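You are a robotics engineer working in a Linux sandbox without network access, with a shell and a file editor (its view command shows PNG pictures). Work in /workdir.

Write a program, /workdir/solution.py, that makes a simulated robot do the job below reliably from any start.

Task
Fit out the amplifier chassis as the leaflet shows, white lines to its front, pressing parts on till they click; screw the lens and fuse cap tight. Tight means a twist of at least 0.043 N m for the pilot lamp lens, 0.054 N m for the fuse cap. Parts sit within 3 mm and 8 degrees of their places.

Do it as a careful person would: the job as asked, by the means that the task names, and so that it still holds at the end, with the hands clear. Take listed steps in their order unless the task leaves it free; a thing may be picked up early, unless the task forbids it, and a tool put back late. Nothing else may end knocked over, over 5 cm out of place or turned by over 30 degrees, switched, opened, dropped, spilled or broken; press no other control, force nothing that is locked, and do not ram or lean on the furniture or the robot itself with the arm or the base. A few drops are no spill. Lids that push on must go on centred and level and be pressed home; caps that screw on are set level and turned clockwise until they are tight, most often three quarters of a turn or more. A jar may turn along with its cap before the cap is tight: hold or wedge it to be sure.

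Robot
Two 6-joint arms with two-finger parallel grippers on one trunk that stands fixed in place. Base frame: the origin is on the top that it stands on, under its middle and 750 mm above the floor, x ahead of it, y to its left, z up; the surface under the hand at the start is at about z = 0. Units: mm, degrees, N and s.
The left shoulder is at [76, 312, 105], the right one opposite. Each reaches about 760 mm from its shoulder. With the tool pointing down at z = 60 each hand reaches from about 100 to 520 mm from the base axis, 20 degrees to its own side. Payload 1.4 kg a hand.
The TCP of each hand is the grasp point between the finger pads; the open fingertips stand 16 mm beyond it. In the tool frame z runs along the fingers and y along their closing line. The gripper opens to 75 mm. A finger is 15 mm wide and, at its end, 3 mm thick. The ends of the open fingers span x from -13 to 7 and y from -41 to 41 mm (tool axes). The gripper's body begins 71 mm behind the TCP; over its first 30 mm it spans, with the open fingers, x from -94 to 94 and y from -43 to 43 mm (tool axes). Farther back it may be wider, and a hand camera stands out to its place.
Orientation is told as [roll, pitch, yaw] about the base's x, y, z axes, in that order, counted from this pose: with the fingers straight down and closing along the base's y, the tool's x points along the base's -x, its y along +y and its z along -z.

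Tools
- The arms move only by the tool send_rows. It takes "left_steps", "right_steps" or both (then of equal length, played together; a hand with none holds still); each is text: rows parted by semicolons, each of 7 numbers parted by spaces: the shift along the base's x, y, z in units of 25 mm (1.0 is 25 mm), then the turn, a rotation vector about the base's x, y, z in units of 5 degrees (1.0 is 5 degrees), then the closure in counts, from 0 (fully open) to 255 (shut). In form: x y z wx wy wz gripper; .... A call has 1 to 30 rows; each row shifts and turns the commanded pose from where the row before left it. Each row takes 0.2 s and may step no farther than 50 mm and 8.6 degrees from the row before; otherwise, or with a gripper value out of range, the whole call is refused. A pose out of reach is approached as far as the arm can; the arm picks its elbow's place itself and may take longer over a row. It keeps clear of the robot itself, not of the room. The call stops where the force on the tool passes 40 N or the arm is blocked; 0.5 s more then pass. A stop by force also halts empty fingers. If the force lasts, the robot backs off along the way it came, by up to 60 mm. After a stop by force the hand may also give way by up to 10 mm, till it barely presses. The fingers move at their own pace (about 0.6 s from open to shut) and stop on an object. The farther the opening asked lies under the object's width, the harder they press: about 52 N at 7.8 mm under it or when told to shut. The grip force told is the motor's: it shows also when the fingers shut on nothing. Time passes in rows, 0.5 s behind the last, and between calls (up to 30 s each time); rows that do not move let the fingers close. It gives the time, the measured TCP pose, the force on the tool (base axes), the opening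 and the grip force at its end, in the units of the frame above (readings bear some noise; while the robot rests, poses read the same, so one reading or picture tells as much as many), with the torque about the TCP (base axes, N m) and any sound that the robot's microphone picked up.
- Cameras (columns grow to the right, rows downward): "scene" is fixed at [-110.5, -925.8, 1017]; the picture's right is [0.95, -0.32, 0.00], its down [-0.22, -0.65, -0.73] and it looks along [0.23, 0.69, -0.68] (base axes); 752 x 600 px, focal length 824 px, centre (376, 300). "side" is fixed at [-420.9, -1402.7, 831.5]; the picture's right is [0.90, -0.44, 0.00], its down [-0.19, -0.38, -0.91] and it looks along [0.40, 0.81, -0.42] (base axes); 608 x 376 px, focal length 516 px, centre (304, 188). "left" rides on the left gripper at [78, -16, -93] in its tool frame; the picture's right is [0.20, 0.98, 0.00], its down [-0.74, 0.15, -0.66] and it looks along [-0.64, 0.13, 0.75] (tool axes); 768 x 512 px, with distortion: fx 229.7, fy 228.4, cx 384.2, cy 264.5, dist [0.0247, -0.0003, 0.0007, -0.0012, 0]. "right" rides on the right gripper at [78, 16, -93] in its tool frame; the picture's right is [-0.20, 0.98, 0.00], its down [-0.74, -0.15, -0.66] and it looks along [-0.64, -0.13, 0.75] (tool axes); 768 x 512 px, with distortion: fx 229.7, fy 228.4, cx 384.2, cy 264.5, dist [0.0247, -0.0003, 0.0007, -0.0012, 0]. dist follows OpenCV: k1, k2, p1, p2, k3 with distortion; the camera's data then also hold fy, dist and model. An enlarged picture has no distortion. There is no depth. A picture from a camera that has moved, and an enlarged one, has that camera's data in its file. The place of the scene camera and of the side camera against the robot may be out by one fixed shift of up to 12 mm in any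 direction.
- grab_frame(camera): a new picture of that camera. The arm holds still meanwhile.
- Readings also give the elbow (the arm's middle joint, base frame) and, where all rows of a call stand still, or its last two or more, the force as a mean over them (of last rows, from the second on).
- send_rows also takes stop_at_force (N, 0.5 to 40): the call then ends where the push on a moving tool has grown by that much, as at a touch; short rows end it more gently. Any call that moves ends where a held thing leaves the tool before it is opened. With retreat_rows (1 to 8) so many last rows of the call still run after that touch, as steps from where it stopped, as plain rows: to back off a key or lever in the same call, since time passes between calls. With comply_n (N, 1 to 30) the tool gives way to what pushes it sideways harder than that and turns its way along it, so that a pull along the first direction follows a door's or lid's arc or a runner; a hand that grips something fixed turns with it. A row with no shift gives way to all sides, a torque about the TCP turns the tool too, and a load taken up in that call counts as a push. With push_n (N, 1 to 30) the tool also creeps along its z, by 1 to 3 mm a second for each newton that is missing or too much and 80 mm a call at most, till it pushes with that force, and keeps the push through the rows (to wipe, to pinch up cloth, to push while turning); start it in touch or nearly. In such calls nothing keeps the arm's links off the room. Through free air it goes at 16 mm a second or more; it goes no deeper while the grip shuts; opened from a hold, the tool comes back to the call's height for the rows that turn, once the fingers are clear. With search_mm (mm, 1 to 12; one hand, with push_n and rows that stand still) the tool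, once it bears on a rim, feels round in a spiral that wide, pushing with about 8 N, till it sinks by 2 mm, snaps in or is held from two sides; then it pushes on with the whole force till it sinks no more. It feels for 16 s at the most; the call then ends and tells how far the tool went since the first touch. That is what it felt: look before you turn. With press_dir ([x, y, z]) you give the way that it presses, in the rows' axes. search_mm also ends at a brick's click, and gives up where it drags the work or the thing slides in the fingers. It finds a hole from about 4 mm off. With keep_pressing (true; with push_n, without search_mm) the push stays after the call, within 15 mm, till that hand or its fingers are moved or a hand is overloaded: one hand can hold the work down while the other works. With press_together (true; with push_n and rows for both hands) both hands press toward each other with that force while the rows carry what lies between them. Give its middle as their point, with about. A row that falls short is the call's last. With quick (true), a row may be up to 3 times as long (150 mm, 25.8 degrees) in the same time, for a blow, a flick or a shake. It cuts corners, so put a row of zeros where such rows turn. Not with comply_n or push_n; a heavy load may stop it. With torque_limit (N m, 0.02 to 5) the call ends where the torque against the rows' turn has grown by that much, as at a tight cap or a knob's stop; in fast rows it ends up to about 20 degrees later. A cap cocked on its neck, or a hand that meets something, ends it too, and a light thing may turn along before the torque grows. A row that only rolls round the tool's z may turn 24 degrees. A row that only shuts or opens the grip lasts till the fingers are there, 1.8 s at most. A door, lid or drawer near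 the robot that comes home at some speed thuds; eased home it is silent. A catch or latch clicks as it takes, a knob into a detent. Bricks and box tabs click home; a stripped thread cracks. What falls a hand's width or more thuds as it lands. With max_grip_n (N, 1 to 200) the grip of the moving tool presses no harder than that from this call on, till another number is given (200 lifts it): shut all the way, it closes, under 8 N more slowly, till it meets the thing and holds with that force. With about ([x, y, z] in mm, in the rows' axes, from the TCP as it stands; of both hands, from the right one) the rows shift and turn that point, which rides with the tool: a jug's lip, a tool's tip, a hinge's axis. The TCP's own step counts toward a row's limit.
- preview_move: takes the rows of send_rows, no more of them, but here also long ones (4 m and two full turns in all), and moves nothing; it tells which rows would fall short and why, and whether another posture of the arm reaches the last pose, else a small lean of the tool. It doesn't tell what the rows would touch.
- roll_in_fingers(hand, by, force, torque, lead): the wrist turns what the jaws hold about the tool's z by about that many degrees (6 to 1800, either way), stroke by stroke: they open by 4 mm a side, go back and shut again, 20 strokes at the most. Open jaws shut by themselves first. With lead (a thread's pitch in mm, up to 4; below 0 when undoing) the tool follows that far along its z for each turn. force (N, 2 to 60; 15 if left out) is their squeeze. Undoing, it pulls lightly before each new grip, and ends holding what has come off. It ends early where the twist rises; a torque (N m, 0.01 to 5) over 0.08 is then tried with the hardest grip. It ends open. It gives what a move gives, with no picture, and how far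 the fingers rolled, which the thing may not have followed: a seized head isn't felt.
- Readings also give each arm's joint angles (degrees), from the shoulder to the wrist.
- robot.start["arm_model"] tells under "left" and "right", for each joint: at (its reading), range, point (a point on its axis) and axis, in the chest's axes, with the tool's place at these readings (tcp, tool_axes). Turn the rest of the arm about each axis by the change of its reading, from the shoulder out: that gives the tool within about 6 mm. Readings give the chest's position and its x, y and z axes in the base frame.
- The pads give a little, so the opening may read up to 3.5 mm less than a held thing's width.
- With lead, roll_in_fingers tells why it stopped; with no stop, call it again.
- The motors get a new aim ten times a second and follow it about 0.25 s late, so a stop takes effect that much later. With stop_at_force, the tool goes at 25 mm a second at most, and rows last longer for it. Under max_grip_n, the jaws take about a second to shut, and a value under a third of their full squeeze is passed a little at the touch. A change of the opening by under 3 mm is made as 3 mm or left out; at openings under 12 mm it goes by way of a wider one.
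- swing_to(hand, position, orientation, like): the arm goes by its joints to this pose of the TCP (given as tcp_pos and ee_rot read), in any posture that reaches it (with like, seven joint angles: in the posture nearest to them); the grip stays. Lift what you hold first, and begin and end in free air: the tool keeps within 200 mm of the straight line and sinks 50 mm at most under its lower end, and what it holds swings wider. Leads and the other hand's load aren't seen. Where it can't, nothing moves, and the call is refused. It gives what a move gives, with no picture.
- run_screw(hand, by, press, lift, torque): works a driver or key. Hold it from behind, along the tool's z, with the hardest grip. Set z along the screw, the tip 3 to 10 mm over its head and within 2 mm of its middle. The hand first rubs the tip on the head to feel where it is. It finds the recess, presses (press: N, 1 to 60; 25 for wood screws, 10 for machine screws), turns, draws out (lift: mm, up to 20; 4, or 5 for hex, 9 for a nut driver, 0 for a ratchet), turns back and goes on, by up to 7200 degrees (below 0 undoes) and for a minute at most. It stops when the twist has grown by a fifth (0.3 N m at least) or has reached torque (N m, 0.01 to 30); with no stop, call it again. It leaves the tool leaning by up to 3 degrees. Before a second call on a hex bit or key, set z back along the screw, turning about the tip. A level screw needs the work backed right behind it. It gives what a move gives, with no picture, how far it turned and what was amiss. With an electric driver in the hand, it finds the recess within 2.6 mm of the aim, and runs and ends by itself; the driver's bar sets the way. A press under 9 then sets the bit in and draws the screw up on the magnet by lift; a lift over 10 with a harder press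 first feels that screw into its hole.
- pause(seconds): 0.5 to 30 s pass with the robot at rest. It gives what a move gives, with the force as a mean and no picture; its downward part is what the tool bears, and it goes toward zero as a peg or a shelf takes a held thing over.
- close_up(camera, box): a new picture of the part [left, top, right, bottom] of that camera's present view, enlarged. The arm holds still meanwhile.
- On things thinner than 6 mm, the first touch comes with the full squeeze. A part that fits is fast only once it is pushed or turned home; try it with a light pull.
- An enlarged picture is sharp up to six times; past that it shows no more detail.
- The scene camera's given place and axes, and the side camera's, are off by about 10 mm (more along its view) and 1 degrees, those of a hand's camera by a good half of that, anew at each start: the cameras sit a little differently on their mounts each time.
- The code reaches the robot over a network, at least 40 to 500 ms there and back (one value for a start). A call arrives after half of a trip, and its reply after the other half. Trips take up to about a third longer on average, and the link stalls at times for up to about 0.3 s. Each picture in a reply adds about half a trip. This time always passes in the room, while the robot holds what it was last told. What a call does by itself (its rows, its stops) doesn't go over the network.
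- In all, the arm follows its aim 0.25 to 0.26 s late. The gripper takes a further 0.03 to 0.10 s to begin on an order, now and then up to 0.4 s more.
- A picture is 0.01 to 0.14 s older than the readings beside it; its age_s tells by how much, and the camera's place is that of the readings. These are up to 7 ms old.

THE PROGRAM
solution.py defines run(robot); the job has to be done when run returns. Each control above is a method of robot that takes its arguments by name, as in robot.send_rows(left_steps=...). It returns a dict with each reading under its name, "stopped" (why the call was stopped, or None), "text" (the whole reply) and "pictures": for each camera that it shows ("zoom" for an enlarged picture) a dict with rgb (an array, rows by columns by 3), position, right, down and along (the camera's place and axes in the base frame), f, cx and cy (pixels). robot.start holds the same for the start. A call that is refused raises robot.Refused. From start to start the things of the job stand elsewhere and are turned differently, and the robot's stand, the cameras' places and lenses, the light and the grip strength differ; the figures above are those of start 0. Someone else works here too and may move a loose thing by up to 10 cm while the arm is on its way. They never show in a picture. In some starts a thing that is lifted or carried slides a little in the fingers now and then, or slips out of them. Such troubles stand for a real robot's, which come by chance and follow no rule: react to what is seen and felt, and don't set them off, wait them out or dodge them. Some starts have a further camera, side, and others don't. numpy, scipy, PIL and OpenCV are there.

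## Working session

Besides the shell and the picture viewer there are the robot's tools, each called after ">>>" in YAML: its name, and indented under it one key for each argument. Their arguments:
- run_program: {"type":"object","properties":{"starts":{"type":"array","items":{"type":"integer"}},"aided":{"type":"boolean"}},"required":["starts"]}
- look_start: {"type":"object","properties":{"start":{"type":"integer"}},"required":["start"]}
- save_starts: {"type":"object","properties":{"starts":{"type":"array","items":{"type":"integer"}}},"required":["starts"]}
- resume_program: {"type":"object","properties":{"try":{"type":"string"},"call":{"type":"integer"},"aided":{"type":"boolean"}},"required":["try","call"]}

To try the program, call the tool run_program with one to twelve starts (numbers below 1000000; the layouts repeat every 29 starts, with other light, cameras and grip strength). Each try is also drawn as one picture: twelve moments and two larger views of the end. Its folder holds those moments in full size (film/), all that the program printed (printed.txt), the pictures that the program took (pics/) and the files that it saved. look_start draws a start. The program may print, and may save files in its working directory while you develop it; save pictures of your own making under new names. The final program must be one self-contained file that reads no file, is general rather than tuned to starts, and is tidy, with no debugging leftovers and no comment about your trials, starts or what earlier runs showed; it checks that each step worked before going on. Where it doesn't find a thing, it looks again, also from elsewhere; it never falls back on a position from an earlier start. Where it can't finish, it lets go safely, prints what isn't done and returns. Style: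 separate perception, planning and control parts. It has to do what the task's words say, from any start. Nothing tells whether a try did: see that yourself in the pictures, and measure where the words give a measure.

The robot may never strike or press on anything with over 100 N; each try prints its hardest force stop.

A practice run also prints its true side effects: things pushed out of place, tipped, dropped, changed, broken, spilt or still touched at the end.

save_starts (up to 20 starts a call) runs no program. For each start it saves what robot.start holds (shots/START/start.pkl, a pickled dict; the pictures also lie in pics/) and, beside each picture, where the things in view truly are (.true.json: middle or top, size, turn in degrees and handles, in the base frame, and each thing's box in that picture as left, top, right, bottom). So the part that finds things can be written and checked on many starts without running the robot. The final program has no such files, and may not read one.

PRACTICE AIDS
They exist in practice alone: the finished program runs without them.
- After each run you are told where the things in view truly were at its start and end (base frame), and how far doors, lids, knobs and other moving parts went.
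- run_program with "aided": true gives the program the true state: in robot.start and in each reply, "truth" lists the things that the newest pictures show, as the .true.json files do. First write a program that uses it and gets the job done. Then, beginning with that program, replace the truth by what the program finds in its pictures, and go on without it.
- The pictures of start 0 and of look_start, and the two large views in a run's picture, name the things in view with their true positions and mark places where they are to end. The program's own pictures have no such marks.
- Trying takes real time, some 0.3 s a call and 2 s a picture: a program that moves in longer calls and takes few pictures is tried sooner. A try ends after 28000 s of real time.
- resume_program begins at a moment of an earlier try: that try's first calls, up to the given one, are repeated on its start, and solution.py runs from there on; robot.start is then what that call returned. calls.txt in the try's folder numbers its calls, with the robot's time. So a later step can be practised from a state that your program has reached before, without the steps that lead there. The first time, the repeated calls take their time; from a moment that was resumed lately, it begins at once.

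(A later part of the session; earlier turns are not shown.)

```bash
cd /workdir; cat src/h_arm.py src/i_cell.py
```

```text
# ======================================================================================
# Control: one arm. Its joints are soft, so it is told poses through its model, and presses
# by aiming beyond what it touches.
# ======================================================================================


class Setback(Exception):
    """A step did not go as it should."""


class GiveUp(Exception):
    """The job cannot go on."""


def closure_for(gap):
    return int(np.clip(round(255 * (1 - gap / OPEN)), 0, 255))


class Arm:
    BENCH_GUESS = vec(260.0, 120.0, 0.0)

    def __init__(self, robot, name):
        self.robot, self.name = robot, name
        self.kinematics = Kinematics(robot.start["arm_model"][name], robot.start["chest position"])
        self.model = ArmModel(self.kinematics, self.BENCH_GUESS)
        self.rest_posture = vec(50.0 * self.kinematics.sign_of_side, -28.0, 108.0, 80.0, 0.0, 0.0)
        self.closure, self.play, self.q, self.clicked = 0, 0.0, None, False
        self.part, self.held, self.held_gap = None, None, 0.0
        self._note(robot.start)
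        self.aim = self.read

    def _note(self, reply):
        self.reply = reply
        self.read = pose_from_reading(reply[f"{self.name}_tcp_pos"], reply[f"{self.name}_ee_rot"])
        q = self.kinematics.inverse(self.read)
        self._note_swing(self.kinematics.from_reading(reply[f"{self.name}_joint angles"]) if np.isnan(q).any() else q)
        self.gap = reply[f"{self.name}_finger_gap"]
        self.clicked |= bool(re.search(r"heard:.*(snap|click)", reply["text"]))
        if self.part:
            self.part.T = self.tool @ self.held

    def _note_swing(self, q):
        if self.q is not None:
            self.play = float(np.clip(self.play + (q[0] - self.q[0]) / 0.15, -1, 1))
        self.q = q

    @property
    def tool(self):
        """Where the tool truly is."""
        return self.model.tool(self.q, self.play)

    @property
    def aimed(self):
        """Where the tool would truly be if it touched nothing."""
        q = self.kinematics.inverse(self.aim)
        return self.tool if np.isnan(q).any() else self.model.tool(q, self.play)

    @property
    def foot(self):
        return self.model.on_bench(self.kinematics.base * (1, 1, 0))

    @property
    def load(self):
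        """The held part as balls in the tool frame."""
        return Part(self.part.kind, self.held).balls() if self.part else None

    def solids(self, q=None):
        """The arm as an obstacle for the other one, with the room that the robot keeps round it."""
        (shoulder, elbow, wrist, root), T = self.model.chain(self.q if q is None else q)
        return [post(shoulder + 60 * EZ, 85), rod(shoulder, elbow, 80), rod(elbow, wrist, 80), rod(wrist, root, 80),
                Solid(T @ pose(p=(5, 0, -110)), (140, 100, 90)), Solid(T @ pose(p=(-35, 0, -12)), (75, 80, 48))]

    def stand_solids(self):
        """The arm's own foot, and the mast that stands between the arms."""
        x, y, _ = self.foot
        mast = self.model.on_bench(vec(-20, 0, 0)) * (1, 1, 0)
        return [block((x - 52, x + 52, y - 118, y + 118), 35.0), post(vec(x, y, 130), 58), post(mast + 700 * EZ, 86)]

    def reaches(self, T, margin=-2.0):
        return self.kinematics.margin(self.model.joints(T, self.play)) > margin

    def posture(self, T):
        if not self.reaches(T):
            raise Setback(f"a pose is out of the {self.name} arm's reach")
        return self.model.joints(T, self.play)

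    def _row(self, A, B):
        step = np.concatenate([(B[:3, 3] - A[:3, 3]) / 25.0, rotvec(B[:3, :3] @ A[:3, :3].T) / 5.0])
        return " ".join(f"{v:.4f}" for v in step) + f" {self.closure}"

    def _send(self, aims, **options):
        """Steps through these aims, given as the motors read them; gives why it has not got there, if so."""
        for first in range(0, len(aims), 30):
            poses = [self.aim] + aims[first:first + 30]
            rows = "; ".join(self._row(A, B) for A, B in zip(poses, poses[1:]))
            try:
                self._note(self.robot.send_rows(**{f"{self.name}_steps": rows}, **options))
            except self.robot.Refused as refusal:
                raise Setback(f"a move was refused: {refusal}")
            stopped = self.reply["stopped"]
            self.aim = self.read if stopped else poses[-1]
            if self.part and (stopped or self.gap < 0.5 * self.held_gap):
                self._note(self.robot.pause(seconds=0.5))
                if self.gap < 0.5 * self.held_gap:
                    raise Setback(f"the {self.part.kind.name} has left the fingers")
            if stopped or "out of reach" in self.reply["text"]:
                return stopped or "a pose is out of its reach"
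        return None

    def _send_all(self, aims, **options):
        stopped = self._send(aims, **options)
        if stopped:
            raise Setback(f"the {self.name} arm was stopped: {stopped}")

    def follow(self, path, stride=42.0):
        """Goes through a path of postures in free air, slowing down at its corners."""
        aims, self.aim = [], self.read
        for a, b in zip(path, path[1:]):
            fine = [self.kinematics.forward(q) for q in np.linspace(a, b, 17)]
            gaps = np.array([pose_gap(A, B) for A, B in zip(fine, fine[1:])]).max(0) * 16
            count = math.ceil(max(gaps[0] / stride, gaps[1] / 8.2, 0.01))
            pace = np.concatenate([[0.35], np.ones(count - 1), [0.45, 0.2]])
            aims += [self.kinematics.forward(a + (b - a) * share) for share in np.cumsum(pace) / pace.sum()]
            self._note_swing(b)
        self._send_all(aims)
        if pose_gap(self.read, self.aim)[0] > 22:
            raise Setback(f"the {self.name} arm is held up")

    def _aims(self, poses, stride):
        """The aims along straight lines through true poses, at most a stride apart."""
        aims = [self.aim]
        for T in poses:
            A, B = aims[-1], self.kinematics.forward(self.posture(T))
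            distance, angle = pose_gap(A, B)
            count = math.ceil(max(distance / stride, angle / 8.4, 0.01))
            aims += [blend(A, B, (i + 1) / count) for i in range(count)]
        return aims[1:]

    def glide(self, *poses, stride=8.0):
        self._send_all(self._aims(poses, stride))

    def close_in(self, T, last=8.0):
        """Goes straight to a pose, and makes up for its lag before the last stretch; gives whether nothing held it up."""
        near = blend(T, self.tool, min(last / (pose_gap(T, self.tool)[0] + 1e-6), 0.6))
        for goal, within in ((near, 12.0), (T, 4.0)):
            self.aim = self.read
            self.glide(goal)
            if pose_gap(self.tool, goal)[0] > within:
                return False
        return True

    def twist(self, poses, torque):
        """Turns through true poses; gives whether this much torque has stopped it."""
        stopped = self._send(self._aims(poses, 12.0), torque_limit=torque)
        if stopped and "torque" not in stopped:
            raise Setback(f"the {self.name} arm was stopped: {stopped}")
        return bool(stopped)

    def settle(self, T, within=0.8, tries=3):
        """Corrects what the soft joints leave over; only for use in free air."""
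        for _ in range(tries):
            if max(pose_gap(self.tool, T)) < within:
                break
            self.aim = self.read
            self.glide(T, stride=6.0)

    def press(self, q, force):
        """Presses the held part's foot straight down on what has stopped it at a posture; False if it is cut short."""
        start = self.kinematics.inverse(self.aim)
        goal = np.clip(self.kinematics.pressing(q, self.held[:3, 3], force), self.kinematics.low + 1, self.kinematics.high - 1)
        count = math.ceil(np.abs(goal - start).max() / 0.8 + 0.01)
        return not self._send([self.kinematics.forward(step) for step in np.linspace(start, goal, count + 1)[1:]])

    def set_gap(self, gap, force=200):
        self.closure = closure_for(gap)
        self._send([self.aim], max_grip_n=force)

    def grip(self, part, force):
        """Closes the fingers on a part, which comes to lie midway between them."""
        self.set_gap(0, force)
        held = inv(self.tool) @ part.T
        touch = held[:3, 3] + held[:3, 2] * ((10 * EZ - held[:3, 3]) @ held[:3, 2])
        R = align(held[:3, 2], held[:3, 2] * (1, 0, 1))
        self.held = pose(R @ held[:3, :3], touch * (1, 0, 1) + R @ (held[:3, 3] - touch))
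        self.part, self.held_gap = part, self.gap

    def release(self, gap, gently=False):
        """Opens the fingers; gently, they first let the part come to rest between them."""
        self.part = None
        if gently:
            self.set_gap(self.gap + 4.5)
        self.set_gap(gap)

    def picture(self, box=None):
        """A picture from the hand's camera, or an enlarged part of it, with the lens's true pose."""
        if box is None:
            reply = self.robot.grab_frame(camera=self.name)
        else:
            reply = self.robot.close_up(camera=self.name, box=[int(round(b)) for b in box])
        view = View(reply["pictures"]["zoom" if box is not None else self.name])
        view.shot = Shot(self.q, self.play, inv(self.read) @ view.T)
        view.past_fingers = view.shot.lens[:3, :3].T @ vec(1.0, 0.0, 0.62)
        view.T, view.gap = self.model.camera(view.shot), self.gap
        return view


# ======================================================================================
# Control: both arms on the bench. Moves them clear of everything and looks for the parts.
# ======================================================================================

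TIP_WINDOW = (256, 165, 512, 336)

# For each arm: where it looks to learn its errors (target, lean of the view, heading of the hand),
# where it then looks for parts, the area that this covers and the parts that are laid out there.
SIGHTS = {"left": [((0, 120, 59), (0, 0), None), ((-20, 280, 20), (0, 0), 70), ((0, 60, 59), (0, 0.3), -100),
                   ((-30, 180, 59), (0.2, 0), -80)],
          "right": [((-20, -170, 59), (0, 0), None), ((-30, -150, 59), (0, -0.2), 130), ((-30, -190, 40), (0, 0), -20)]}
LOOKS = {"left": [((-40, 290), (0, 0)), ((-40, 410), (0, 0)), ((0, 510), (0, -0.2)), ((60, 430), (0, 0)),
                  ((130, 460), (-0.2, -0.1)), ((130, 300), (-0.2, 0)), ((50, 290), (0, 0)), ((0, 360), (-0.5, 0))],
         "right": [((-105, -130), (-0.15, 0)), ((-80, -220), (0, 0)), ((-60, -310), (0, 0)), ((-60, -430), (0, 0)),
                   ((50, -450), (0, 0)), ((50, -370), (0, 0)), ((50, -270), (0, 0))]}
AREAS = {"left": [(-125, 190, 205, 550)], "right": [(-135, 125, -520, -205), (-135, -90, -205, -60)]}
LAID_OUT = {"left": [POWER, RECTIFIER, CAPACITOR, PREAMP], "right": [SHIELD, LENS, CAP, BLACK_KNOB, RED_KNOB]}
LEANS = ((0, 0), (-0.6, 0), (0, 0.5), (0, -0.5))


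class Cell:
    """The two arms with what is known of the bench."""

    def __init__(self, robot):
        self.arms = [Arm(robot, "left"), Arm(robot, "right")]
        self.edges, self.ground = bench_edges(), Ground()
        self.parts, self.leaflet = [], None
        self.unseen = {"left": [block(AREAS["left"][0], 88.0)], "right": [block(AREAS["right"][0], 65.0)]}
        self.last_seen = {kind: vec(*np.reshape(AREAS[side][0], (2, 2)).mean(1), 0) for side in AREAS for kind in LAID_OUT[side]}
        self.last_seen[FUSE] = FUSE_STAND

    def other(self, arm):
        return self.arms[1 - self.arms.index(arm)]

    def things(self, arm, without=None):
        """What stands on the bench round an arm."""
        solids = floors() + fixtures() + furniture() + [leaflet_solid(self.leaflet)] + arm.stand_solids()
        return solids + [solid for part in self.parts if part is not without for solid in part.solids()]

    def clearance(self, arm, gap=0.0):
        room = Room(self.things(arm, arm.part) + self.unseen[arm.name] + self.other(arm).solids())
        return Clearance(arm.model, room, max(gap, arm.gap), arm.load)

    def get_clear(self, arm):
        """Draws the hand straight away from whatever is close to it."""
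        arm.aim = arm.read
        arm.glide(way_clear(self.clearance(arm), arm.q), stride=6.0)

    def travel(self, arm, goal, gap=None):
        """Takes an arm to a posture by a clear path, with its fingers going to a gap on the way."""
        clearance = self.clearance(arm, gap or 0.0)
        for margin in (16.0, 10.0, 6.0):
            if clearance.of_arm(arm.q) < 2 or margin < 16:
                self.get_clear(arm)
            path = plan_path(clearance, arm.q, goal, margin)
            if path:
                arm.closure = arm.closure if gap is None else closure_for(gap)
                return arm.follow(path)
        raise Setback(f"the {arm.name} arm finds no clear path")

    def rest(self, arm):
        if np.abs(arm.q - arm.rest_posture).max() > 6:
            self.travel(arm, arm.rest_posture)

    def aim(self, arm, target, distance, lean=(0, 0), heading_wanted=None):
        """Brings the camera over a target, leaning toward the arm's foot as far as it has to; False if it cannot."""
        clearance, blocked = self.clearance(arm, OPEN), 0
        home = unit((arm.foot - target) * (1, 1, 0))
        for farther in (1.0, 1.12, 1.3):
            for inward in (0.0, 0.15, 0.3, -0.15, 0.5, 0.75, -0.3, 1.0, 1.4):
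                eye = target + farther * distance * unit(vec(*lean, 1) + inward * home)
                posture = viewpoint(clearance, arm.q, eye, target, heading_wanted=heading_wanted)
                if posture is not None and blocked < 2:
                    try:
                        self.travel(arm, posture, OPEN)
                        return True
                    except Setback:
                        blocked += 1
        return False

    def overview(self, arm):
        """A whole picture, placed by the bench's edges where it shows enough of them."""
        view = arm.picture()
        view.placed = locate_camera(arm.model, view.shot, view, self.edges, Room(self.things(arm)))
        return view

    def enlarged(self, arm, whole, target, zoom):
        half = vec(whole.width, whole.height) / (2 * zoom)
        middle = np.clip(whole.project(target), half, (whole.width, whole.height) - half)
        return arm.picture([*(middle - half), *(middle + half)])

    def scan_of(self, arm, whole, view, target, without=None):
        """Makes an enlarged picture ready, placed like the whole one that was taken with it."""
        view.T = whole.T @ inv(whole.shot.lens) @ view.shot.lens
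        view.tool = view.T @ inv(arm.model.lens(view.shot))
        balls = hand_balls(round(view.gap), arm.kinematics.sign_of_side)
        view.hand = np.column_stack([apply(view.tool, balls[:, :3]), balls[:, 3]])
        return Scan(view, Room(self.things(arm, without)), norm(view.eye - target))

    def look_at(self, arm, part):
        """A close picture of a part from where the arm is."""
        whole = self.overview(arm)
        if part is arm.part:
            part.T = arm.tool @ arm.held
        return self.scan_of(arm, whole, self.enlarged(arm, whole, part.middle, 2.5), part.middle, part)

    def look_again(self, arm, part):
        """Brings a resting part's pose up to date from where the arm is; False if it is not there."""
        return find_again(part, self.look_at(arm, part), self.ground, [other for other in self.parts if other is not part])

    def look_in_hand(self, arm):
        """Brings the held part's pose up to date; gives whether it has slid."""
        scan = self.look_at(arm, arm.part)
        arm.part.T = scan.view.tool @ arm.held
        slid = find_in_hand(arm.part, scan.view.tool, scan)
        arm.held = inv(scan.view.tool) @ arm.part.T
        return slid

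    def look_for_line(self, arm, part):
        """Looks at a standing part from one side after another till its white line shows; gives whether it has."""
        for turn in (0, 90, 180, 270, 45, 135, 225, 315):
            side = level(heading(part.T[:3, 0]) + turn)
            if not part.line_seen and self.aim(arm, part.middle, 190, 0.7 * side[:2]):
                self.look_again(arm, part)
        return part.line_seen

    def unfold(self):
        """Draws both hands in and up from where they start, before anything is known of the bench."""
        for arm in self.arms:
            arm.follow([arm.q, vec(arm.q[0], *arm.rest_posture[1:5], arm.q[5])])

    def find_bench(self, arm):
        side = arm.kinematics.sign_of_side
        for swing, shoulder, roll in ((-8, -20, 0), (-28, -15, -25), (-50, -3, -50), (10, -18, 10), (-35, -12, 20), (-58, 3, -30)):
            if side > 0 or swing < -40:
                arm.follow([arm.q, vec(side * swing, shoulder, 82 - shoulder, 83, 0, side * roll)])
                if self.overview(arm).placed:
                    return
        raise Setback("the chassis was not found")

    def survey(self, arm):
        """Lets an arm learn its errors, and finds the parts at its end of the bench."""
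        self.find_bench(arm)
        tips, wholes, pictures, calibrated = [], [], [], False
        sights = [(vec(*target), 215, lean, facing) for target, lean, facing in SIGHTS[arm.name]]
        looks = [(vec(*target, 15), 238, lean, None) for target, lean in LOOKS[arm.name]]
        for number, (target, *how) in enumerate(sights + looks):
            if not self.aim(arm, target, *how):
                continue
            whole = self.overview(arm)
            wholes += [whole] * whole.placed
            if self.leaflet is None and len(wholes) >= 3:
                self.leaflet = locate_leaflet(wholes)
            if number >= len(sights):
                pictures.append((whole, self.enlarged(arm, whole, target, 2.0), target))
            if not calibrated:
                tips = tips[-5:] + [arm.picture(TIP_WINDOW)]
                calibrated = len(tips) == 6 and locate_fingertips(arm.model, tips, arm.gap)
        if not calibrated:
            raise Setback(f"the {arm.name} camera does not show its fingertips")
        for whole, _, _ in pictures:
            place_again(arm.model, whole, self.edges, Room(self.things(arm)))
        scans = [self.scan_of(arm, *picture) for picture in pictures]
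        self.parts += find_parts({kind: kind.count for kind in LAID_OUT[arm.name]}, AREAS[arm.name], scans, self.ground)
        self.parts += find_parts({FUSE: self.missing()[FUSE]}, [square(FUSE_STAND, 5)], scans, self.ground)
        self.unseen[arm.name] = []
        self.rest(arm)

    def complete_survey(self, arm):
        """Looks from other sides for the parts that are still missing at an arm's end of the bench."""
        for kind in LAID_OUT[arm.name]:
            while self.missing()[kind] and self.search(kind, self.last_seen[kind], 190, LEANS[1:2]):
                pass
        if self.missing()[FUSE]:
            self.search(FUSE, FUSE_STAND, 0, LEANS[1:])

    def missing(self):
        return {kind: kind.count - sum(part.kind is kind for part in self.parts) for kind in KINDS}

    def search(self, kind, near, within=np.inf, leans=((0, 0),)):
        """Looks for a missing part in ever wider circles round a place; gives whether it was found."""
        spots = [vec(x, y, 0) for x in (-170, -60, 40, 140) for y in range(-550, 551, 110)]
        spots = [near * (1, 1, 0)] + sorted(spots, key=lambda spot: norm((spot - near)[:2]))
        for lean in leans:
            for spot in spots:
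                arm = min(self.arms, key=lambda arm: norm(arm.foot - spot))
                target = spot + (self.ground.under(spot) + 10) * EZ
                if norm((spot - near)[:2]) > within:
                    break
                self.rest(self.other(arm))
                if not self.aim(arm, target, 235, lean):
                    continue
                whole = self.overview(arm)
                scan = self.scan_of(arm, whole, self.enlarged(arm, whole, target, 2.0), target)
                for balls in [part.balls() for part in self.parts] + [fixture_balls()]:
                    scan.cover(balls)
                found = find_parts(self.missing(), [square(spot, 85)], [scan], self.ground, self.parts)
                self.parts += found
                if any(part.kind is kind for part in found):
                    return True
        return False

    def look_round_for(self, part):
        """Forgets a part that is not where it was thought to be, and looks for it near there."""
        self.parts.remove(part)
        self.last_seen[part.kind] = part.middle
        self.search(part.kind, part.middle, 170)
```

```bash
cd /workdir; cat src/j_job.py; cat exp/h.py
```

```text
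# ======================================================================================
# Control: taking, putting down and fitting the parts
# ======================================================================================

HOVER = 7.0
TIGHT = 0.1  # N m; well over what the lens and the cap need
SCREW_GRIP = {LENS: 18, CAP: 32}
RINGS = ((1, 2.5), (2.5, 4), (4, 5.5), (5.5, 7), (6, 3), (3, 1))  # radii through which a part is rubbed over a rim


class Job:
    def __init__(self, robot):
        self.cell, self.seats = Cell(robot), seats_in_order()
        self.whim, self.random = 0.0, np.random.default_rng(0)

    # -- choosing

    def planner(self, part, seat, spare=12.0):
        cell = self.cell
        rooms = {arm: Room(cell.things(arm, part) + cell.other(arm).solids(cell.other(arm).rest_posture)) for arm in cell.arms}
        return Planner(rooms, cell.ground, part, seat, self.whim, self.random, spare)

    def loose(self, kind):
        return [part for part in self.cell.parts if part.kind is kind and not part.fitted]

    def choose(self, seat):
        """The next move toward filling a seat."""
        if not self.loose(seat.kind) and not self.cell.search(seat.kind, self.cell.last_seen[seat.kind], leans=LEANS):
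            raise GiveUp(f"no {seat.kind.name} is to be seen")
        move = next_move([self.planner(part, seat) for part in self.loose(seat.kind)])
        for spare in (12.0, 8.0):
            move = move or next_move([self.planner(part, seat, spare).reach_in() for part in self.loose(seat.kind)])
        if move is None:
            raise Setback(f"no way is found to take a {seat.kind.name}")
        return move

    def allows(self, move, tool):
        """Whether the hand that makes a move can be at a pose."""
        arm, cell = move.arm, self.cell
        hand = Clearance(arm.model, Room(cell.things(arm, move.part)), move.opening)
        return arm.kinematics.margin(arm.model.joints(tool)) > 2.5 and hand.of_hand(tool) > -1.5

    # -- taking

    def take(self, move):
        """Grips and lifts the part; False if a close look shows that the move has to be planned anew."""
        arm, part, cell = move.arm, move.part, self.cell
        back = pose(p=-way_back(part.kind, move.grip) * EZ)
        before = Part(part.kind, part.T)
        cell.rest(cell.other(arm))
        cell.travel(arm, arm.posture(part.T @ move.grip @ back), move.opening)
        if not cell.look_again(arm, part):
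            cell.look_round_for(part)
            return False
        if move.seated and part.kind.line and not part.line_seen:
            part.line_hidden = not cell.look_for_line(arm, part)
            return False
        tool = shifted(turned(before.T, rotvec(align(before.axis, part.axis)), before.middle), part.middle - before.middle) @ move.grip
        if (norm(part.middle - before.middle) > 8 or angle_between(part.axis, before.axis) > 12
                or not self.allows(move, tool) or not self.allows(move, move.tool_at_end(inv(tool) @ part.T))):
            return False
        arm.aim = arm.read
        arm.glide(tool @ back)
        if not arm.close_in(tool):
            raise Setback(f"the fingers met something on their way to the {part.kind.name}")
        arm.grip(part, SCREW_GRIP.get(part.kind, 200))
        if not 0.55 * move.gap < arm.gap < 2 * part.kind.radius + 3:
            arm.release(move.opening)
            raise Setback(f"the fingers did not close on the {part.kind.name}")
        part.line_seen, part.line_hidden = part.line_seen and before.tilt < 30, False
        part.history.append(before.T)
        arm.glide(*way_out(cell.clearance(arm), arm.tool, part), stride=6.0)
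        return True

    # -- putting down

    def bring(self, move, height):
        """Carries the part to this height over its place and looks at it; gives the tool's pose for the place."""
        arm = move.arm
        self.cell.travel(arm, arm.posture(shifted(move.tool_at_end(arm.held), height * EZ)))
        self.cell.look_in_hand(arm)
        tool = move.tool_at_end(arm.held)
        if not self.allows(move, tool):
            raise Setback(f"the {move.part.kind.name} has slid in the fingers")
        arm.aim = arm.read
        return tool

    def let_go(self, move, gently=False):
        arm = move.arm
        back = way_back(move.part.kind, inv(arm.held))
        arm.release(move.opening, gently)
        away = arm.aimed @ pose(p=-back * EZ)
        if arm.reaches(away):
            arm.glide(away)
        else:
            self.cell.get_clear(arm)

    def touch_down(self, arm, tool, deepest):
        """Aims at a pose and then ever deeper till the held part bears on something, and leaves it resting there."""
        arm.glide(tool, stride=4.0)
        for depth in range(4, deepest + 1, 4):
            before = arm.tool[2, 3]
            arm.glide(shifted(tool, -depth * EZ), stride=4.0)
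            if arm.tool[2, 3] > before - 2:
                break
        arm.glide(shifted(tool, (arm.tool[2, 3] - tool[2, 3] - 0.3) * EZ))

    def park(self, move):
        self.touch_down(move.arm, self.bring(move, 14.0), 20)
        self.let_go(move, gently=True)

    def put_down(self, arm, seat):
        """Puts a held part down wherever its present hold allows."""
        self.cell.get_clear(arm)
        self.cell.look_in_hand(arm)
        planner = self.planner(arm.part, seat).take_only_by([(arm, inv(arm.held), 0.0)])
        move = next_move([planner], (Planner.upright, Planner.laid_down))
        if move is None:
            raise Setback(f"no place is found for the {arm.part.kind.name}")
        self.park(move)

    # -- fitting

    def slip_past(self, arm, tool_at, rim, doubt):
        """Lowers the held part onto a rim and rubs it round there till it sinks; gives whether it has.

        Its height alone is trusted to tell that only after so many doubtful rings."""
        arm.glide(tool_at(rim - 7), stride=3.5)
        touch = arm.part.T[2, 3]
        for ring, (inner, outer) in enumerate(RINGS):
            if ring >= doubt and arm.part.T[2, 3] < rim - 3.5:
                break
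            spiral = [shifted(tool_at(touch - 2.5), radius * level(45 * i)) for i, radius in enumerate(np.linspace(inner, outer, 24))]
            arm.glide(*spiral, tool_at(touch - 2.5), tool_at(touch - 7), stride=6.0)
            if arm.part.T[2, 3] < touch - 2.7:
                return True
        return arm.part.T[2, 3] < rim - 3.5

    def press_home(self, arm, tool_at, seat):
        """Presses ever harder till the part clicks; gives whether it has."""
        for force in (12, 20, 28, 35, 41, 47):
            if arm.clicked or not arm.press(arm.posture(tool_at(arm.part.T[2, 3])), force):
                break
        arm.glide(tool_at(max(arm.part.T[2, 3], seat.home)))
        return arm.clicked

    def sweep(self, move, tool, seat):
        """How far the open hand can turn about a seat's axis from a pose, backward and forward."""
        arm = move.arm
        hand = Clearance(arm.model, Room(self.cell.things(arm, move.part)), move.opening - 4)

        def free(angle):
            T = turned(tool, angle * EZ, seat.place)
            return arm.kinematics.margin(arm.model.joints(T)) > 5 and hand.of_hand(T) > min(hand.of_hand(tool) - 0.5, 2.0)

        first, last = (next((angle for angle in range(0, 240 * way, 4 * way) if not free(angle + 4 * way)), 240 * way) for way in (1, -1))
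        if first - last < 36:
            raise Setback(f"there is no room to turn the {move.part.kind.name}")
        return first, last

    def screw(self, move, tool_at, seat):
        """Turns the part clockwise, stroke by stroke, till it is tight; gives whether it is."""
        arm, part = move.arm, move.part
        start = arm.part.T[2, 3]
        first, last = self.sweep(move, tool_at(seat.home + 1), seat)
        angle, done = 0.0, 0.0

        def height(done):
            return max(start - seat.lead * done / 360, seat.home)

        def at(angle, done, over=0.0):
            return turned(tool_at(height(done) + over), angle * EZ, seat.place)

        while done < 2400:
            stops = 0
            while angle > last + 8 and stops < 2:
                push = -4.0 if done < 300 else -2.0
                stopped = arm.twist([at(a, done + angle - a, push) for a in np.arange(angle - 6, last - 1, -6)], TIGHT)
                turn = (angle - heading((arm.tool @ inv(tool_at(0)))[:3, 0]) + 30) % 360 - 30
                angle, done = angle - turn, done + turn
                if not stopped:
                    break
                stops = stops + 1 if turn < 20 else 1
            arm.glide(at(angle, done))
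            if stops == 2:
                return done > 300
            arm.release(move.opening - 4)
            arm.glide(*[at(a, done, 3.0) for a in np.linspace(angle, first, math.ceil((first - angle) / 8.2) + 1)], at(first, done))
            arm.settle(at(first, done), 1.0, 2)
            part.T, angle = seat.pose(height(done)), first
            arm.grip(part, SCREW_GRIP[part.kind] * (1 if done < 1400 else 1.5))
        return False

    def lower(self, arm, tool_at, seat):
        self.touch_down(arm, tool_at(seat.home), 4)
        return arm.part.T[2, 3] < seat.home + 4

    def make_fast(self, move, tool_at, seat):
        if seat.lead:
            return self.screw(move, tool_at, seat)
        return (self.press_home if seat.pressed else self.lower)(move.arm, tool_at, seat)

    def is_stuck(self, arm, tool_at):
        """Pulls lightly at the held part; gives whether it stays where it is."""
        height = arm.part.T[2, 3]
        arm.glide(tool_at(height + 8), stride=3.0)
        if arm.part.T[2, 3] > height + 3:
            return False
        arm.glide(tool_at(height))
        return True

    def grip_anew(self, move, tool_at):
        """Lets a part that is wedged on its seat right itself, and grips it again."""
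        arm, part = move.arm, move.part
        arm.release(arm.gap + 6)
        arm.settle(tool_at(part.T[2, 3]))
        arm.grip(part, SCREW_GRIP.get(part.kind, 200))

    def fit(self, move, seat):
        """Brings the held part to its seat and makes it fast there."""
        arm, part = move.arm, move.part
        if seat.lead:
            back = self.sweep(move, move.tool_at_end(arm.held), seat)[0]
            move.place = turned(move.place, (back - 4) * EZ, seat.place)
        for doubt in (1 if seat.lead else 0, len(RINGS)):
            tool = self.bring(move, seat.clear + HOVER - seat.home)
            if part.kind.line and not part.line_seen:
                raise Setback(f"the {part.kind.name}'s white line is not to be seen")

            def tool_at(height):
                return shifted(tool, (height - seat.home) * EZ)

            arm.glide(tool_at(seat.clear + 3))
            arm.settle(tool_at(seat.clear + 3))
            arm.clicked = False
            fast = all(self.slip_past(arm, tool_at, rim, doubt) for rim in seat.rims) and self.make_fast(move, tool_at, seat)
            if not fast and self.is_stuck(arm, tool_at):
                self.grip_anew(move, tool_at)
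                fast = self.make_fast(move, tool_at, seat) or (part.T[2, 3] < seat.home + 2.5 and self.is_stuck(arm, tool_at))
            if fast:
                self.let_go(move)
                part.T, part.fitted = pose(rot(EZ * heading(part.T[:3, 0])), seat.pose(seat.home)[:3, 3]), True
                return self.check(arm, part)
            self.draw_off(arm, tool_at, seat)
        part.line_seen = False
        raise Setback(f"the {part.kind.name} does not go onto the {seat.name}")

    def draw_off(self, arm, tool_at, seat):
        """Lifts the held part off a seat that it has not gone home on."""
        for pull in (0, 12, 24):
            arm.glide(tool_at(seat.clear + HOVER + pull), stride=4.0)
            if arm.part.T[2, 3] > seat.clear - 2:
                return
        arm.glide(tool_at(arm.part.T[2, 3]))
        arm.release(arm.gap + 12)
        raise GiveUp(f"the {seat.kind.name} is stuck on the {seat.name}, but not home")

    def check(self, arm, part):
        """Sees that a part has stayed on its seat; it counts as loose again if it is found elsewhere."""
        cell = self.cell
        if find_on_seat(part, cell.look_at(arm, part)):
            return
        for lean in LEANS[1:]:
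            if cell.aim(arm, part.middle, 190, lean) and find_on_seat(part, cell.look_at(arm, part)):
                return
        known = list(cell.parts)
        cell.look_round_for(part)
        if not any(other.kind is part.kind and norm(other.middle - part.middle) > 12 for other in cell.parts if other not in known):
            cell.parts = known

    # -- the whole job

    def recover(self, seat):
        """Gets both hands empty and into free air after a setback."""
        for arm in self.cell.arms:
            part = arm.part
            if part and arm.gap < 0.5 * arm.held_gap:
                arm.part = None
                self.cell.look_round_for(part)
            elif part:
                self.put_down(arm, seat)
            else:
                self.cell.get_clear(arm)

    def fill(self, seat):
        self.whim, troubled = 0.0, False
        for _ in range(24):
            try:
                if troubled:
                    self.recover(seat)
                troubled = False
                move = self.choose(seat)
                if not self.take(move):
                    self.whim += 0.2
                elif move.seated:
                    self.fit(move, seat)
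                else:
                    self.park(move)
                if move.part.fitted and move.part in self.cell.parts:
                    return
            except Setback as setback:
                print(f"{seat.kind.name}: {setback}")
                self.whim, troubled = self.whim + 0.7, True
        raise GiveUp(f"the {seat.kind.name} could not be fitted")

    def run(self):
        self.cell.unfold()
        for arm in self.cell.arms:
            self.cell.survey(arm)
        for arm in self.cell.arms:
            self.cell.complete_survey(arm)
        while self.seats:
            self.fill(self.seats[0])
            self.seats.pop(0)

    def drop_off(self, arm):
        """Lowers the held part straight down onto whatever is there, and lets go."""
        self.touch_down(arm, arm.tool, 200)
        arm.release(arm.gap + 12)
        arm.glide(shifted(arm.aimed, 30 * EZ))

    def finish(self):
        """Lets go safely of what is still held, and takes the hands away."""
        for arm in self.cell.arms:
            steps = [lambda: arm.part and self.put_down(arm, self.seats[0]), lambda: arm.part and self.drop_off(arm),
                     lambda: self.cell.rest(arm)]
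            for step in steps:
                try:
                    step()
                except Setback as setback:
                    print(f"While clearing away: {setback}.")


def run(robot):
    cv2.setNumThreads(1)
    job = Job(robot)
    try:
        job.run()
    except (Setback, GiveUp) as reason:
        print(f"Stopped: {reason}.")
    finally:
        job.finish()
    print("Not done: " + "; ".join(f"{seat.kind.name} on the {seat.name}" for seat in job.seats) if job.seats else "All parts are fitted.")

# ---------------------------------------------------------------- development harness
import resource, pickle, time, builtins, traceback, os
np.set_printoptions(precision=1,suppress=True,linewidth=190)
_out=open('log.txt','w'); _pk=open('views.pkl','wb')
START=int(os.getcwd().split('start')[-1]) if 'start' in os.getcwd() else 0
CYS={0:100,1:200,2:100,3:200,4:200,5:200,6:200,7:50,8:100,9:200,10:100,11:150,12:200,13:200,14:150,15:50,16:100,17:100,18:150,19:200,20:200,21:200,22:200,23:150,24:100,25:100,26:100,27:50,28:150}
NAMES={POWER:'power',RECTIFIER:'rect',CAPACITOR:'filter',PREAMP:'preamp',SHIELD:'tube sh',FUSE:'mains',LENS:'pilot',CAP:'fuse cap',BLACK_KNOB:'ampl',RED_KNOB:'ampl'}
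class H: t=0; calls=0; truth=[]; n=0; job=None; loud=False; t0=time.time()
def log(*a): builtins.print(f'{H.calls:4d} {H.t:5.0f}',*[re.sub(' +',' ',str(x)).replace('[ ','[') if isinstance(x,np.ndarray) else x for x in a],file=_out,flush=True)
def print(*a): log('PRINT',*a); builtins.print(*a)
def usage(): r=resource.getrusage(0); return f'cpu {r.ru_utime+r.ru_stime:.0f} mem {r.ru_maxrss//1024} real {time.time()-H.t0:.0f}'
class Spy:
    def __init__(s,robot): s.robot=robot; s.start=robot.start; s.Refused=robot.Refused
    def __getattr__(s,n):
        f=getattr(s.robot,n)
        def g(**k):
            H.calls+=1
            try: r=f(**k)
            except s.Refused as e: log('   REFUSED',str(e)[:300]); raise
            H.t=r.get('t',H.t)
            if r.get('truth'): H.truth=r['truth']
            if n not in('grab_frame','close_up'):
                x=' | '.join(l for l in r['text'].split('\n') if not l.startswith(('left_','right_','chest','t:','truth')) and l.strip() and 'joints allow' not in l and not l.startswith('stops so far'))
                if x: log('   >',x[:260])
            return r
        return g
def true_of(part):
    ts=[(vec(*t['centre'])-(259.3,CYS[START%29],0),t) for t in H.truth if t['name'].startswith(NAMES[part.kind]) and 'centre' in t]
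    if not ts: return None
    p,t=min(ts,key=lambda x:norm(x[0]-part.middle)); return p,t['yaw']-90,t['tilt']
def tell(part):
    s=f"{part.kind.name[:9]} {re.sub(' +',' ',str(part.middle))} t{part.tilt:.1f}"+(f" l{heading(part.T[:3,0]):.0f}{'' if part.line_seen else '?'}" if part.kind.line else ''); t=true_of(part)
    if t and norm(t[0]-part.middle)<25: s+=f" | err {re.sub(' +',' ',str(part.middle-t[0]))} t{t[2]}"+(f" dl{wrap(heading(part.T[:3,0])-t[1]):.0f}" if part.kind.line and t[2]<30 else '')
    return s
def keep(view,tag,**more):
    d={k:v for k,v in view.__dict__.items() if k!='rgb'}; H.n+=1
    d.update(more,tag=tag,n=H.n,call=H.calls,shot=dict(view.shot.__dict__),truth=H.truth,jpg=cv2.imencode('.jpg',view.rgb[...,::-1],[cv2.IMWRITE_JPEG_QUALITY,95])[1],
             parts=[(p.kind.name,p.T.copy(),p.line_seen,p.fitted) for p in H.job.cell.parts])
    pickle.dump(d,_pk); _pk.flush(); return f'#{H.n}'
class _P(pickle.Pickler):
    def persistent_id(s,o):
        if isinstance(o,Spy): return 'robot'
        if isinstance(o,Kind): return 'kind:'+o.name
        if isinstance(o,Ground): return 'ground'
        if isinstance(o,type) and globals().get(o.__name__) is o and o.__module__==Spy.__module__: return o.__name__
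class _U(pickle.Unpickler):
    def persistent_load(s,n):
        if n.startswith('kind:'): return next(k for k in KINDS if k.name==n[5:])
        return s.spy if n=='robot' else Ground() if n=='ground' else globals()[n]
def checkpoint(): _P(open(f'ck_{H.calls}.pkl','wb')).dump((H.calls,H.job))
def restore(robot,path):
    u=_U(open(path,'rb')); u.spy=Spy(robot); H.calls,H.job=u.load(); return H.job
def hook(owner,name):
    def deco(f):
        old=owner[name] if isinstance(owner,dict) else getattr(owner,name)
        def new(*a,**k): return f(old,*a,**k)
        owner.__setitem__(name,new) if isinstance(owner,dict) else setattr(owner,name,new)
    return deco
def st(arm):
    r=arm.reply; T=arm.tool; A=arm.aimed
    s=f"F{vec(*r[arm.name+'_force'])} Mz{r[arm.name+'_moment'][2]:.2f} gap{arm.gap:.1f} g{r[arm.name+'_gripper_force']:.0f} aim{A[:3,3]-T[:3,3]}"
    return re.sub(' +',' ',(f"foot{arm.part.T[:3,3]} t{arm.part.tilt:.1f} " if arm.part else f"tcp{T[:3,3]} ")+s).replace('[ ','[')
G=globals()
@hook(Cell,'scan_of')
def _(old,cell,arm,whole,view,target,without=None):
    s=old(cell,arm,whole,view,target,without); s.tag=keep(view,'scan',arm=arm.name,target=target,placed=whole.placed,without=next((i for i,p in enumerate(cell.parts) if p is without),None))
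    s.tag+=('' if whole.placed else ' unplaced')+f' cam{norm(whole.eye-arm.model.camera(whole.shot)[:3,3]):.1f}'; return s
@hook(Cell,'overview')
def _(old,cell,arm):
    T=arm.tool; v=old(cell,arm); d=arm.tool[:3,3]-T[:3,3]
    if norm(d)>1.5 and not cell.unseen[arm.name]: log('   model moved',d)
    return v
@hook(G,'find_again')
def _(old,part,scan,ground,others):
    m=part.middle; r=old(part,scan,ground,others); log('  again',scan.tag,r,f'moved {norm(part.middle-m):.1f} like {likeness(part,[scan]):.2f}',tell(part)); pickle.dump(dict(tag='result',n=H.n,kind=part.kind.name,T=part.T),_pk); return r
@hook(G,'find_in_hand')
def _(old,part,tool,scan):
    m=part.middle; r=old(part,tool,scan); log('  inhand',scan.tag,'SLID' if r else '','by',part.middle-m,f'like {likeness(part,[scan]):.2f}',tell(part)); pickle.dump(dict(tag='result',n=H.n,kind=part.kind.name,T=part.T),_pk); return r
@hook(G,'find_on_seat')
def _(old,part,scan):
    r=old(part,scan); log('  onseat',scan.tag,r,f'like {likeness(part,[scan]):.2f}',tell(part)); pickle.dump(dict(tag='result',n=H.n,kind=part.kind.name,T=part.T),_pk); return r
@hook(Cell,'survey')
def _(old,cell,arm):
    n=len(cell.parts); old(cell,arm); log('SURVEY',arm.name,arm.model.x[:6],'leaflet',None if cell.leaflet is None else vec(*cell.leaflet[:2,3],heading(cell.leaflet[:3,0])),'missing',{k.name:c for k,c in cell.missing().items() if c and (k in LAID_OUT[arm.name] or k is FUSE)},usage())
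    for p in cell.parts[n:]: log('    ',tell(p),f'sc{p.score:.0f}')
@hook(Cell,'search')
def _(old,cell,kind,near,*a,**k):
    log(' SEARCH',kind.name,near); before=list(cell.parts); r=old(cell,kind,near,*a,**k); log(' searched',r,[tell(p) for p in cell.parts if p not in before]); return r
@hook(Job,'fill')
def _(old,job,seat):
    checkpoint(); log('SEAT',seat.name,seat.kind.name,usage()); old(job,seat)
@hook(Job,'take')
def _(old,job,m):
    tool=m.part.T@m.grip; log(' TAKE',m.arm.name,'SEAT' if m.seated else 'park',f"c{m.cost:.1f}",m.part.middle,f"t{m.part.tilt:.0f} lean{angle_between(m.grip[:3,2],-EZ):.0f} h{m.grip[2,3]:.0f} gap{m.gap:.0f} tool{angle_between(tool[:3,2],-EZ):.0f}>{angle_between((m.place@m.grip)[:3,2],-EZ):.0f} to",m.place[:3,3],f't{angle_between(m.place[:3,2],EZ):.0f}')
    r=old(job,m); log('  taken',r,st(m.arm) if r else ''); return r
@hook(Arm,'grip')
def _(old,arm,part,force):
    T=arm.tool; old(arm,part,force); log('  grip moved',arm.tool[:3,3]-T[:3,3],st(arm))
@hook(Arm,'release')
def _(old,arm,gap,gently=False):
    T=arm.tool; s=st(arm); old(arm,gap,gently); log('  release',s,'moved',arm.tool[:3,3]-T[:3,3])
@hook(Arm,'press')
def _(old,arm,q,force): r=old(arm,q,force); log('  press',force,st(arm),'CLICK' if arm.clicked else ''); return r
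@hook(Arm,'close_in')
def _(old,arm,T,*a):
    n=H.calls; r=old(arm,T,*a); d=(inv(T)@arm.tool)[:3,3]
    if not r or norm(d)>1.5: log('    close_in',r,H.calls-n,d,st(arm))
    return r
@hook(Cell,'get_clear')
def _(old,cell,arm):
    T=arm.tool; old(cell,arm); log('   get_clear',arm.name,arm.tool[:3,3]-T[:3,3])
@hook(Arm,'twist')
def _(old,arm,poses,torque):
    T=arm.tool; r=old(arm,poses,torque); log('  twist',f'{len(poses)*6} got {-heading((arm.tool@inv(T))[:3,0])%360:.0f}',r,st(arm)); return r
@hook(Arm,'glide')
def _(old,arm,*poses,**k):
    old(arm,*poses,**k)
    if H.loud: log('    glide',len(poses),st(arm))
@hook(Arm,'settle')
def _(old,arm,T,*a):
    d=pose_gap(arm.tool,T); n=H.calls; loud,H.loud=H.loud,False; old(arm,T,*a); H.loud=loud; e=pose_gap(arm.tool,T)
    if max(e)>1.2 or H.loud: log(f'    settle {d[0]:.1f}/{d[1]:.1f} > {e[0]:.1f}/{e[1]:.1f} in {H.calls-n}')
for _n in('slip_past','touch_down','is_stuck'):
    @hook(Job,_n)
    def _(old,job,*a,_n=_n):
        H.loud=True
        try: r=old(job,*a)
        finally: H.loud=False
        log('  '+_n,r); return r
@hook(Job,'sweep')
def _(old,*a): r=old(*a); log('  sweep',r); return r
@hook(Cell,'travel')
def _(old,cell,arm,goal,gap=None):
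    t=H.t; old(cell,arm,goal,gap); d=pose_gap(arm.tool,arm.model.tool(goal))
    if d[0]>5 or H.t-t>14: log(f'   travel off {d[0]:.1f}/{d[1]:.1f} {H.t-t:.0f}s',arm.q,goal)
SUBSETS=None
def run(robot):
    cv2.setNumThreads(1); job=H.job=Job(Spy(robot))
    try:
        if SUBSETS: job.seats=[job.seats[i] for i in SUBSETS[START//29%len(SUBSETS)]]
        try: job.run()
        except (Setback,GiveUp) as reason: print(f"Stopped: {reason}.")
        job.finish(); print('LEFT',[s.name for s in job.seats],usage())
    except Exception: log(traceback.format_exc()); builtins.print('EXC')
```

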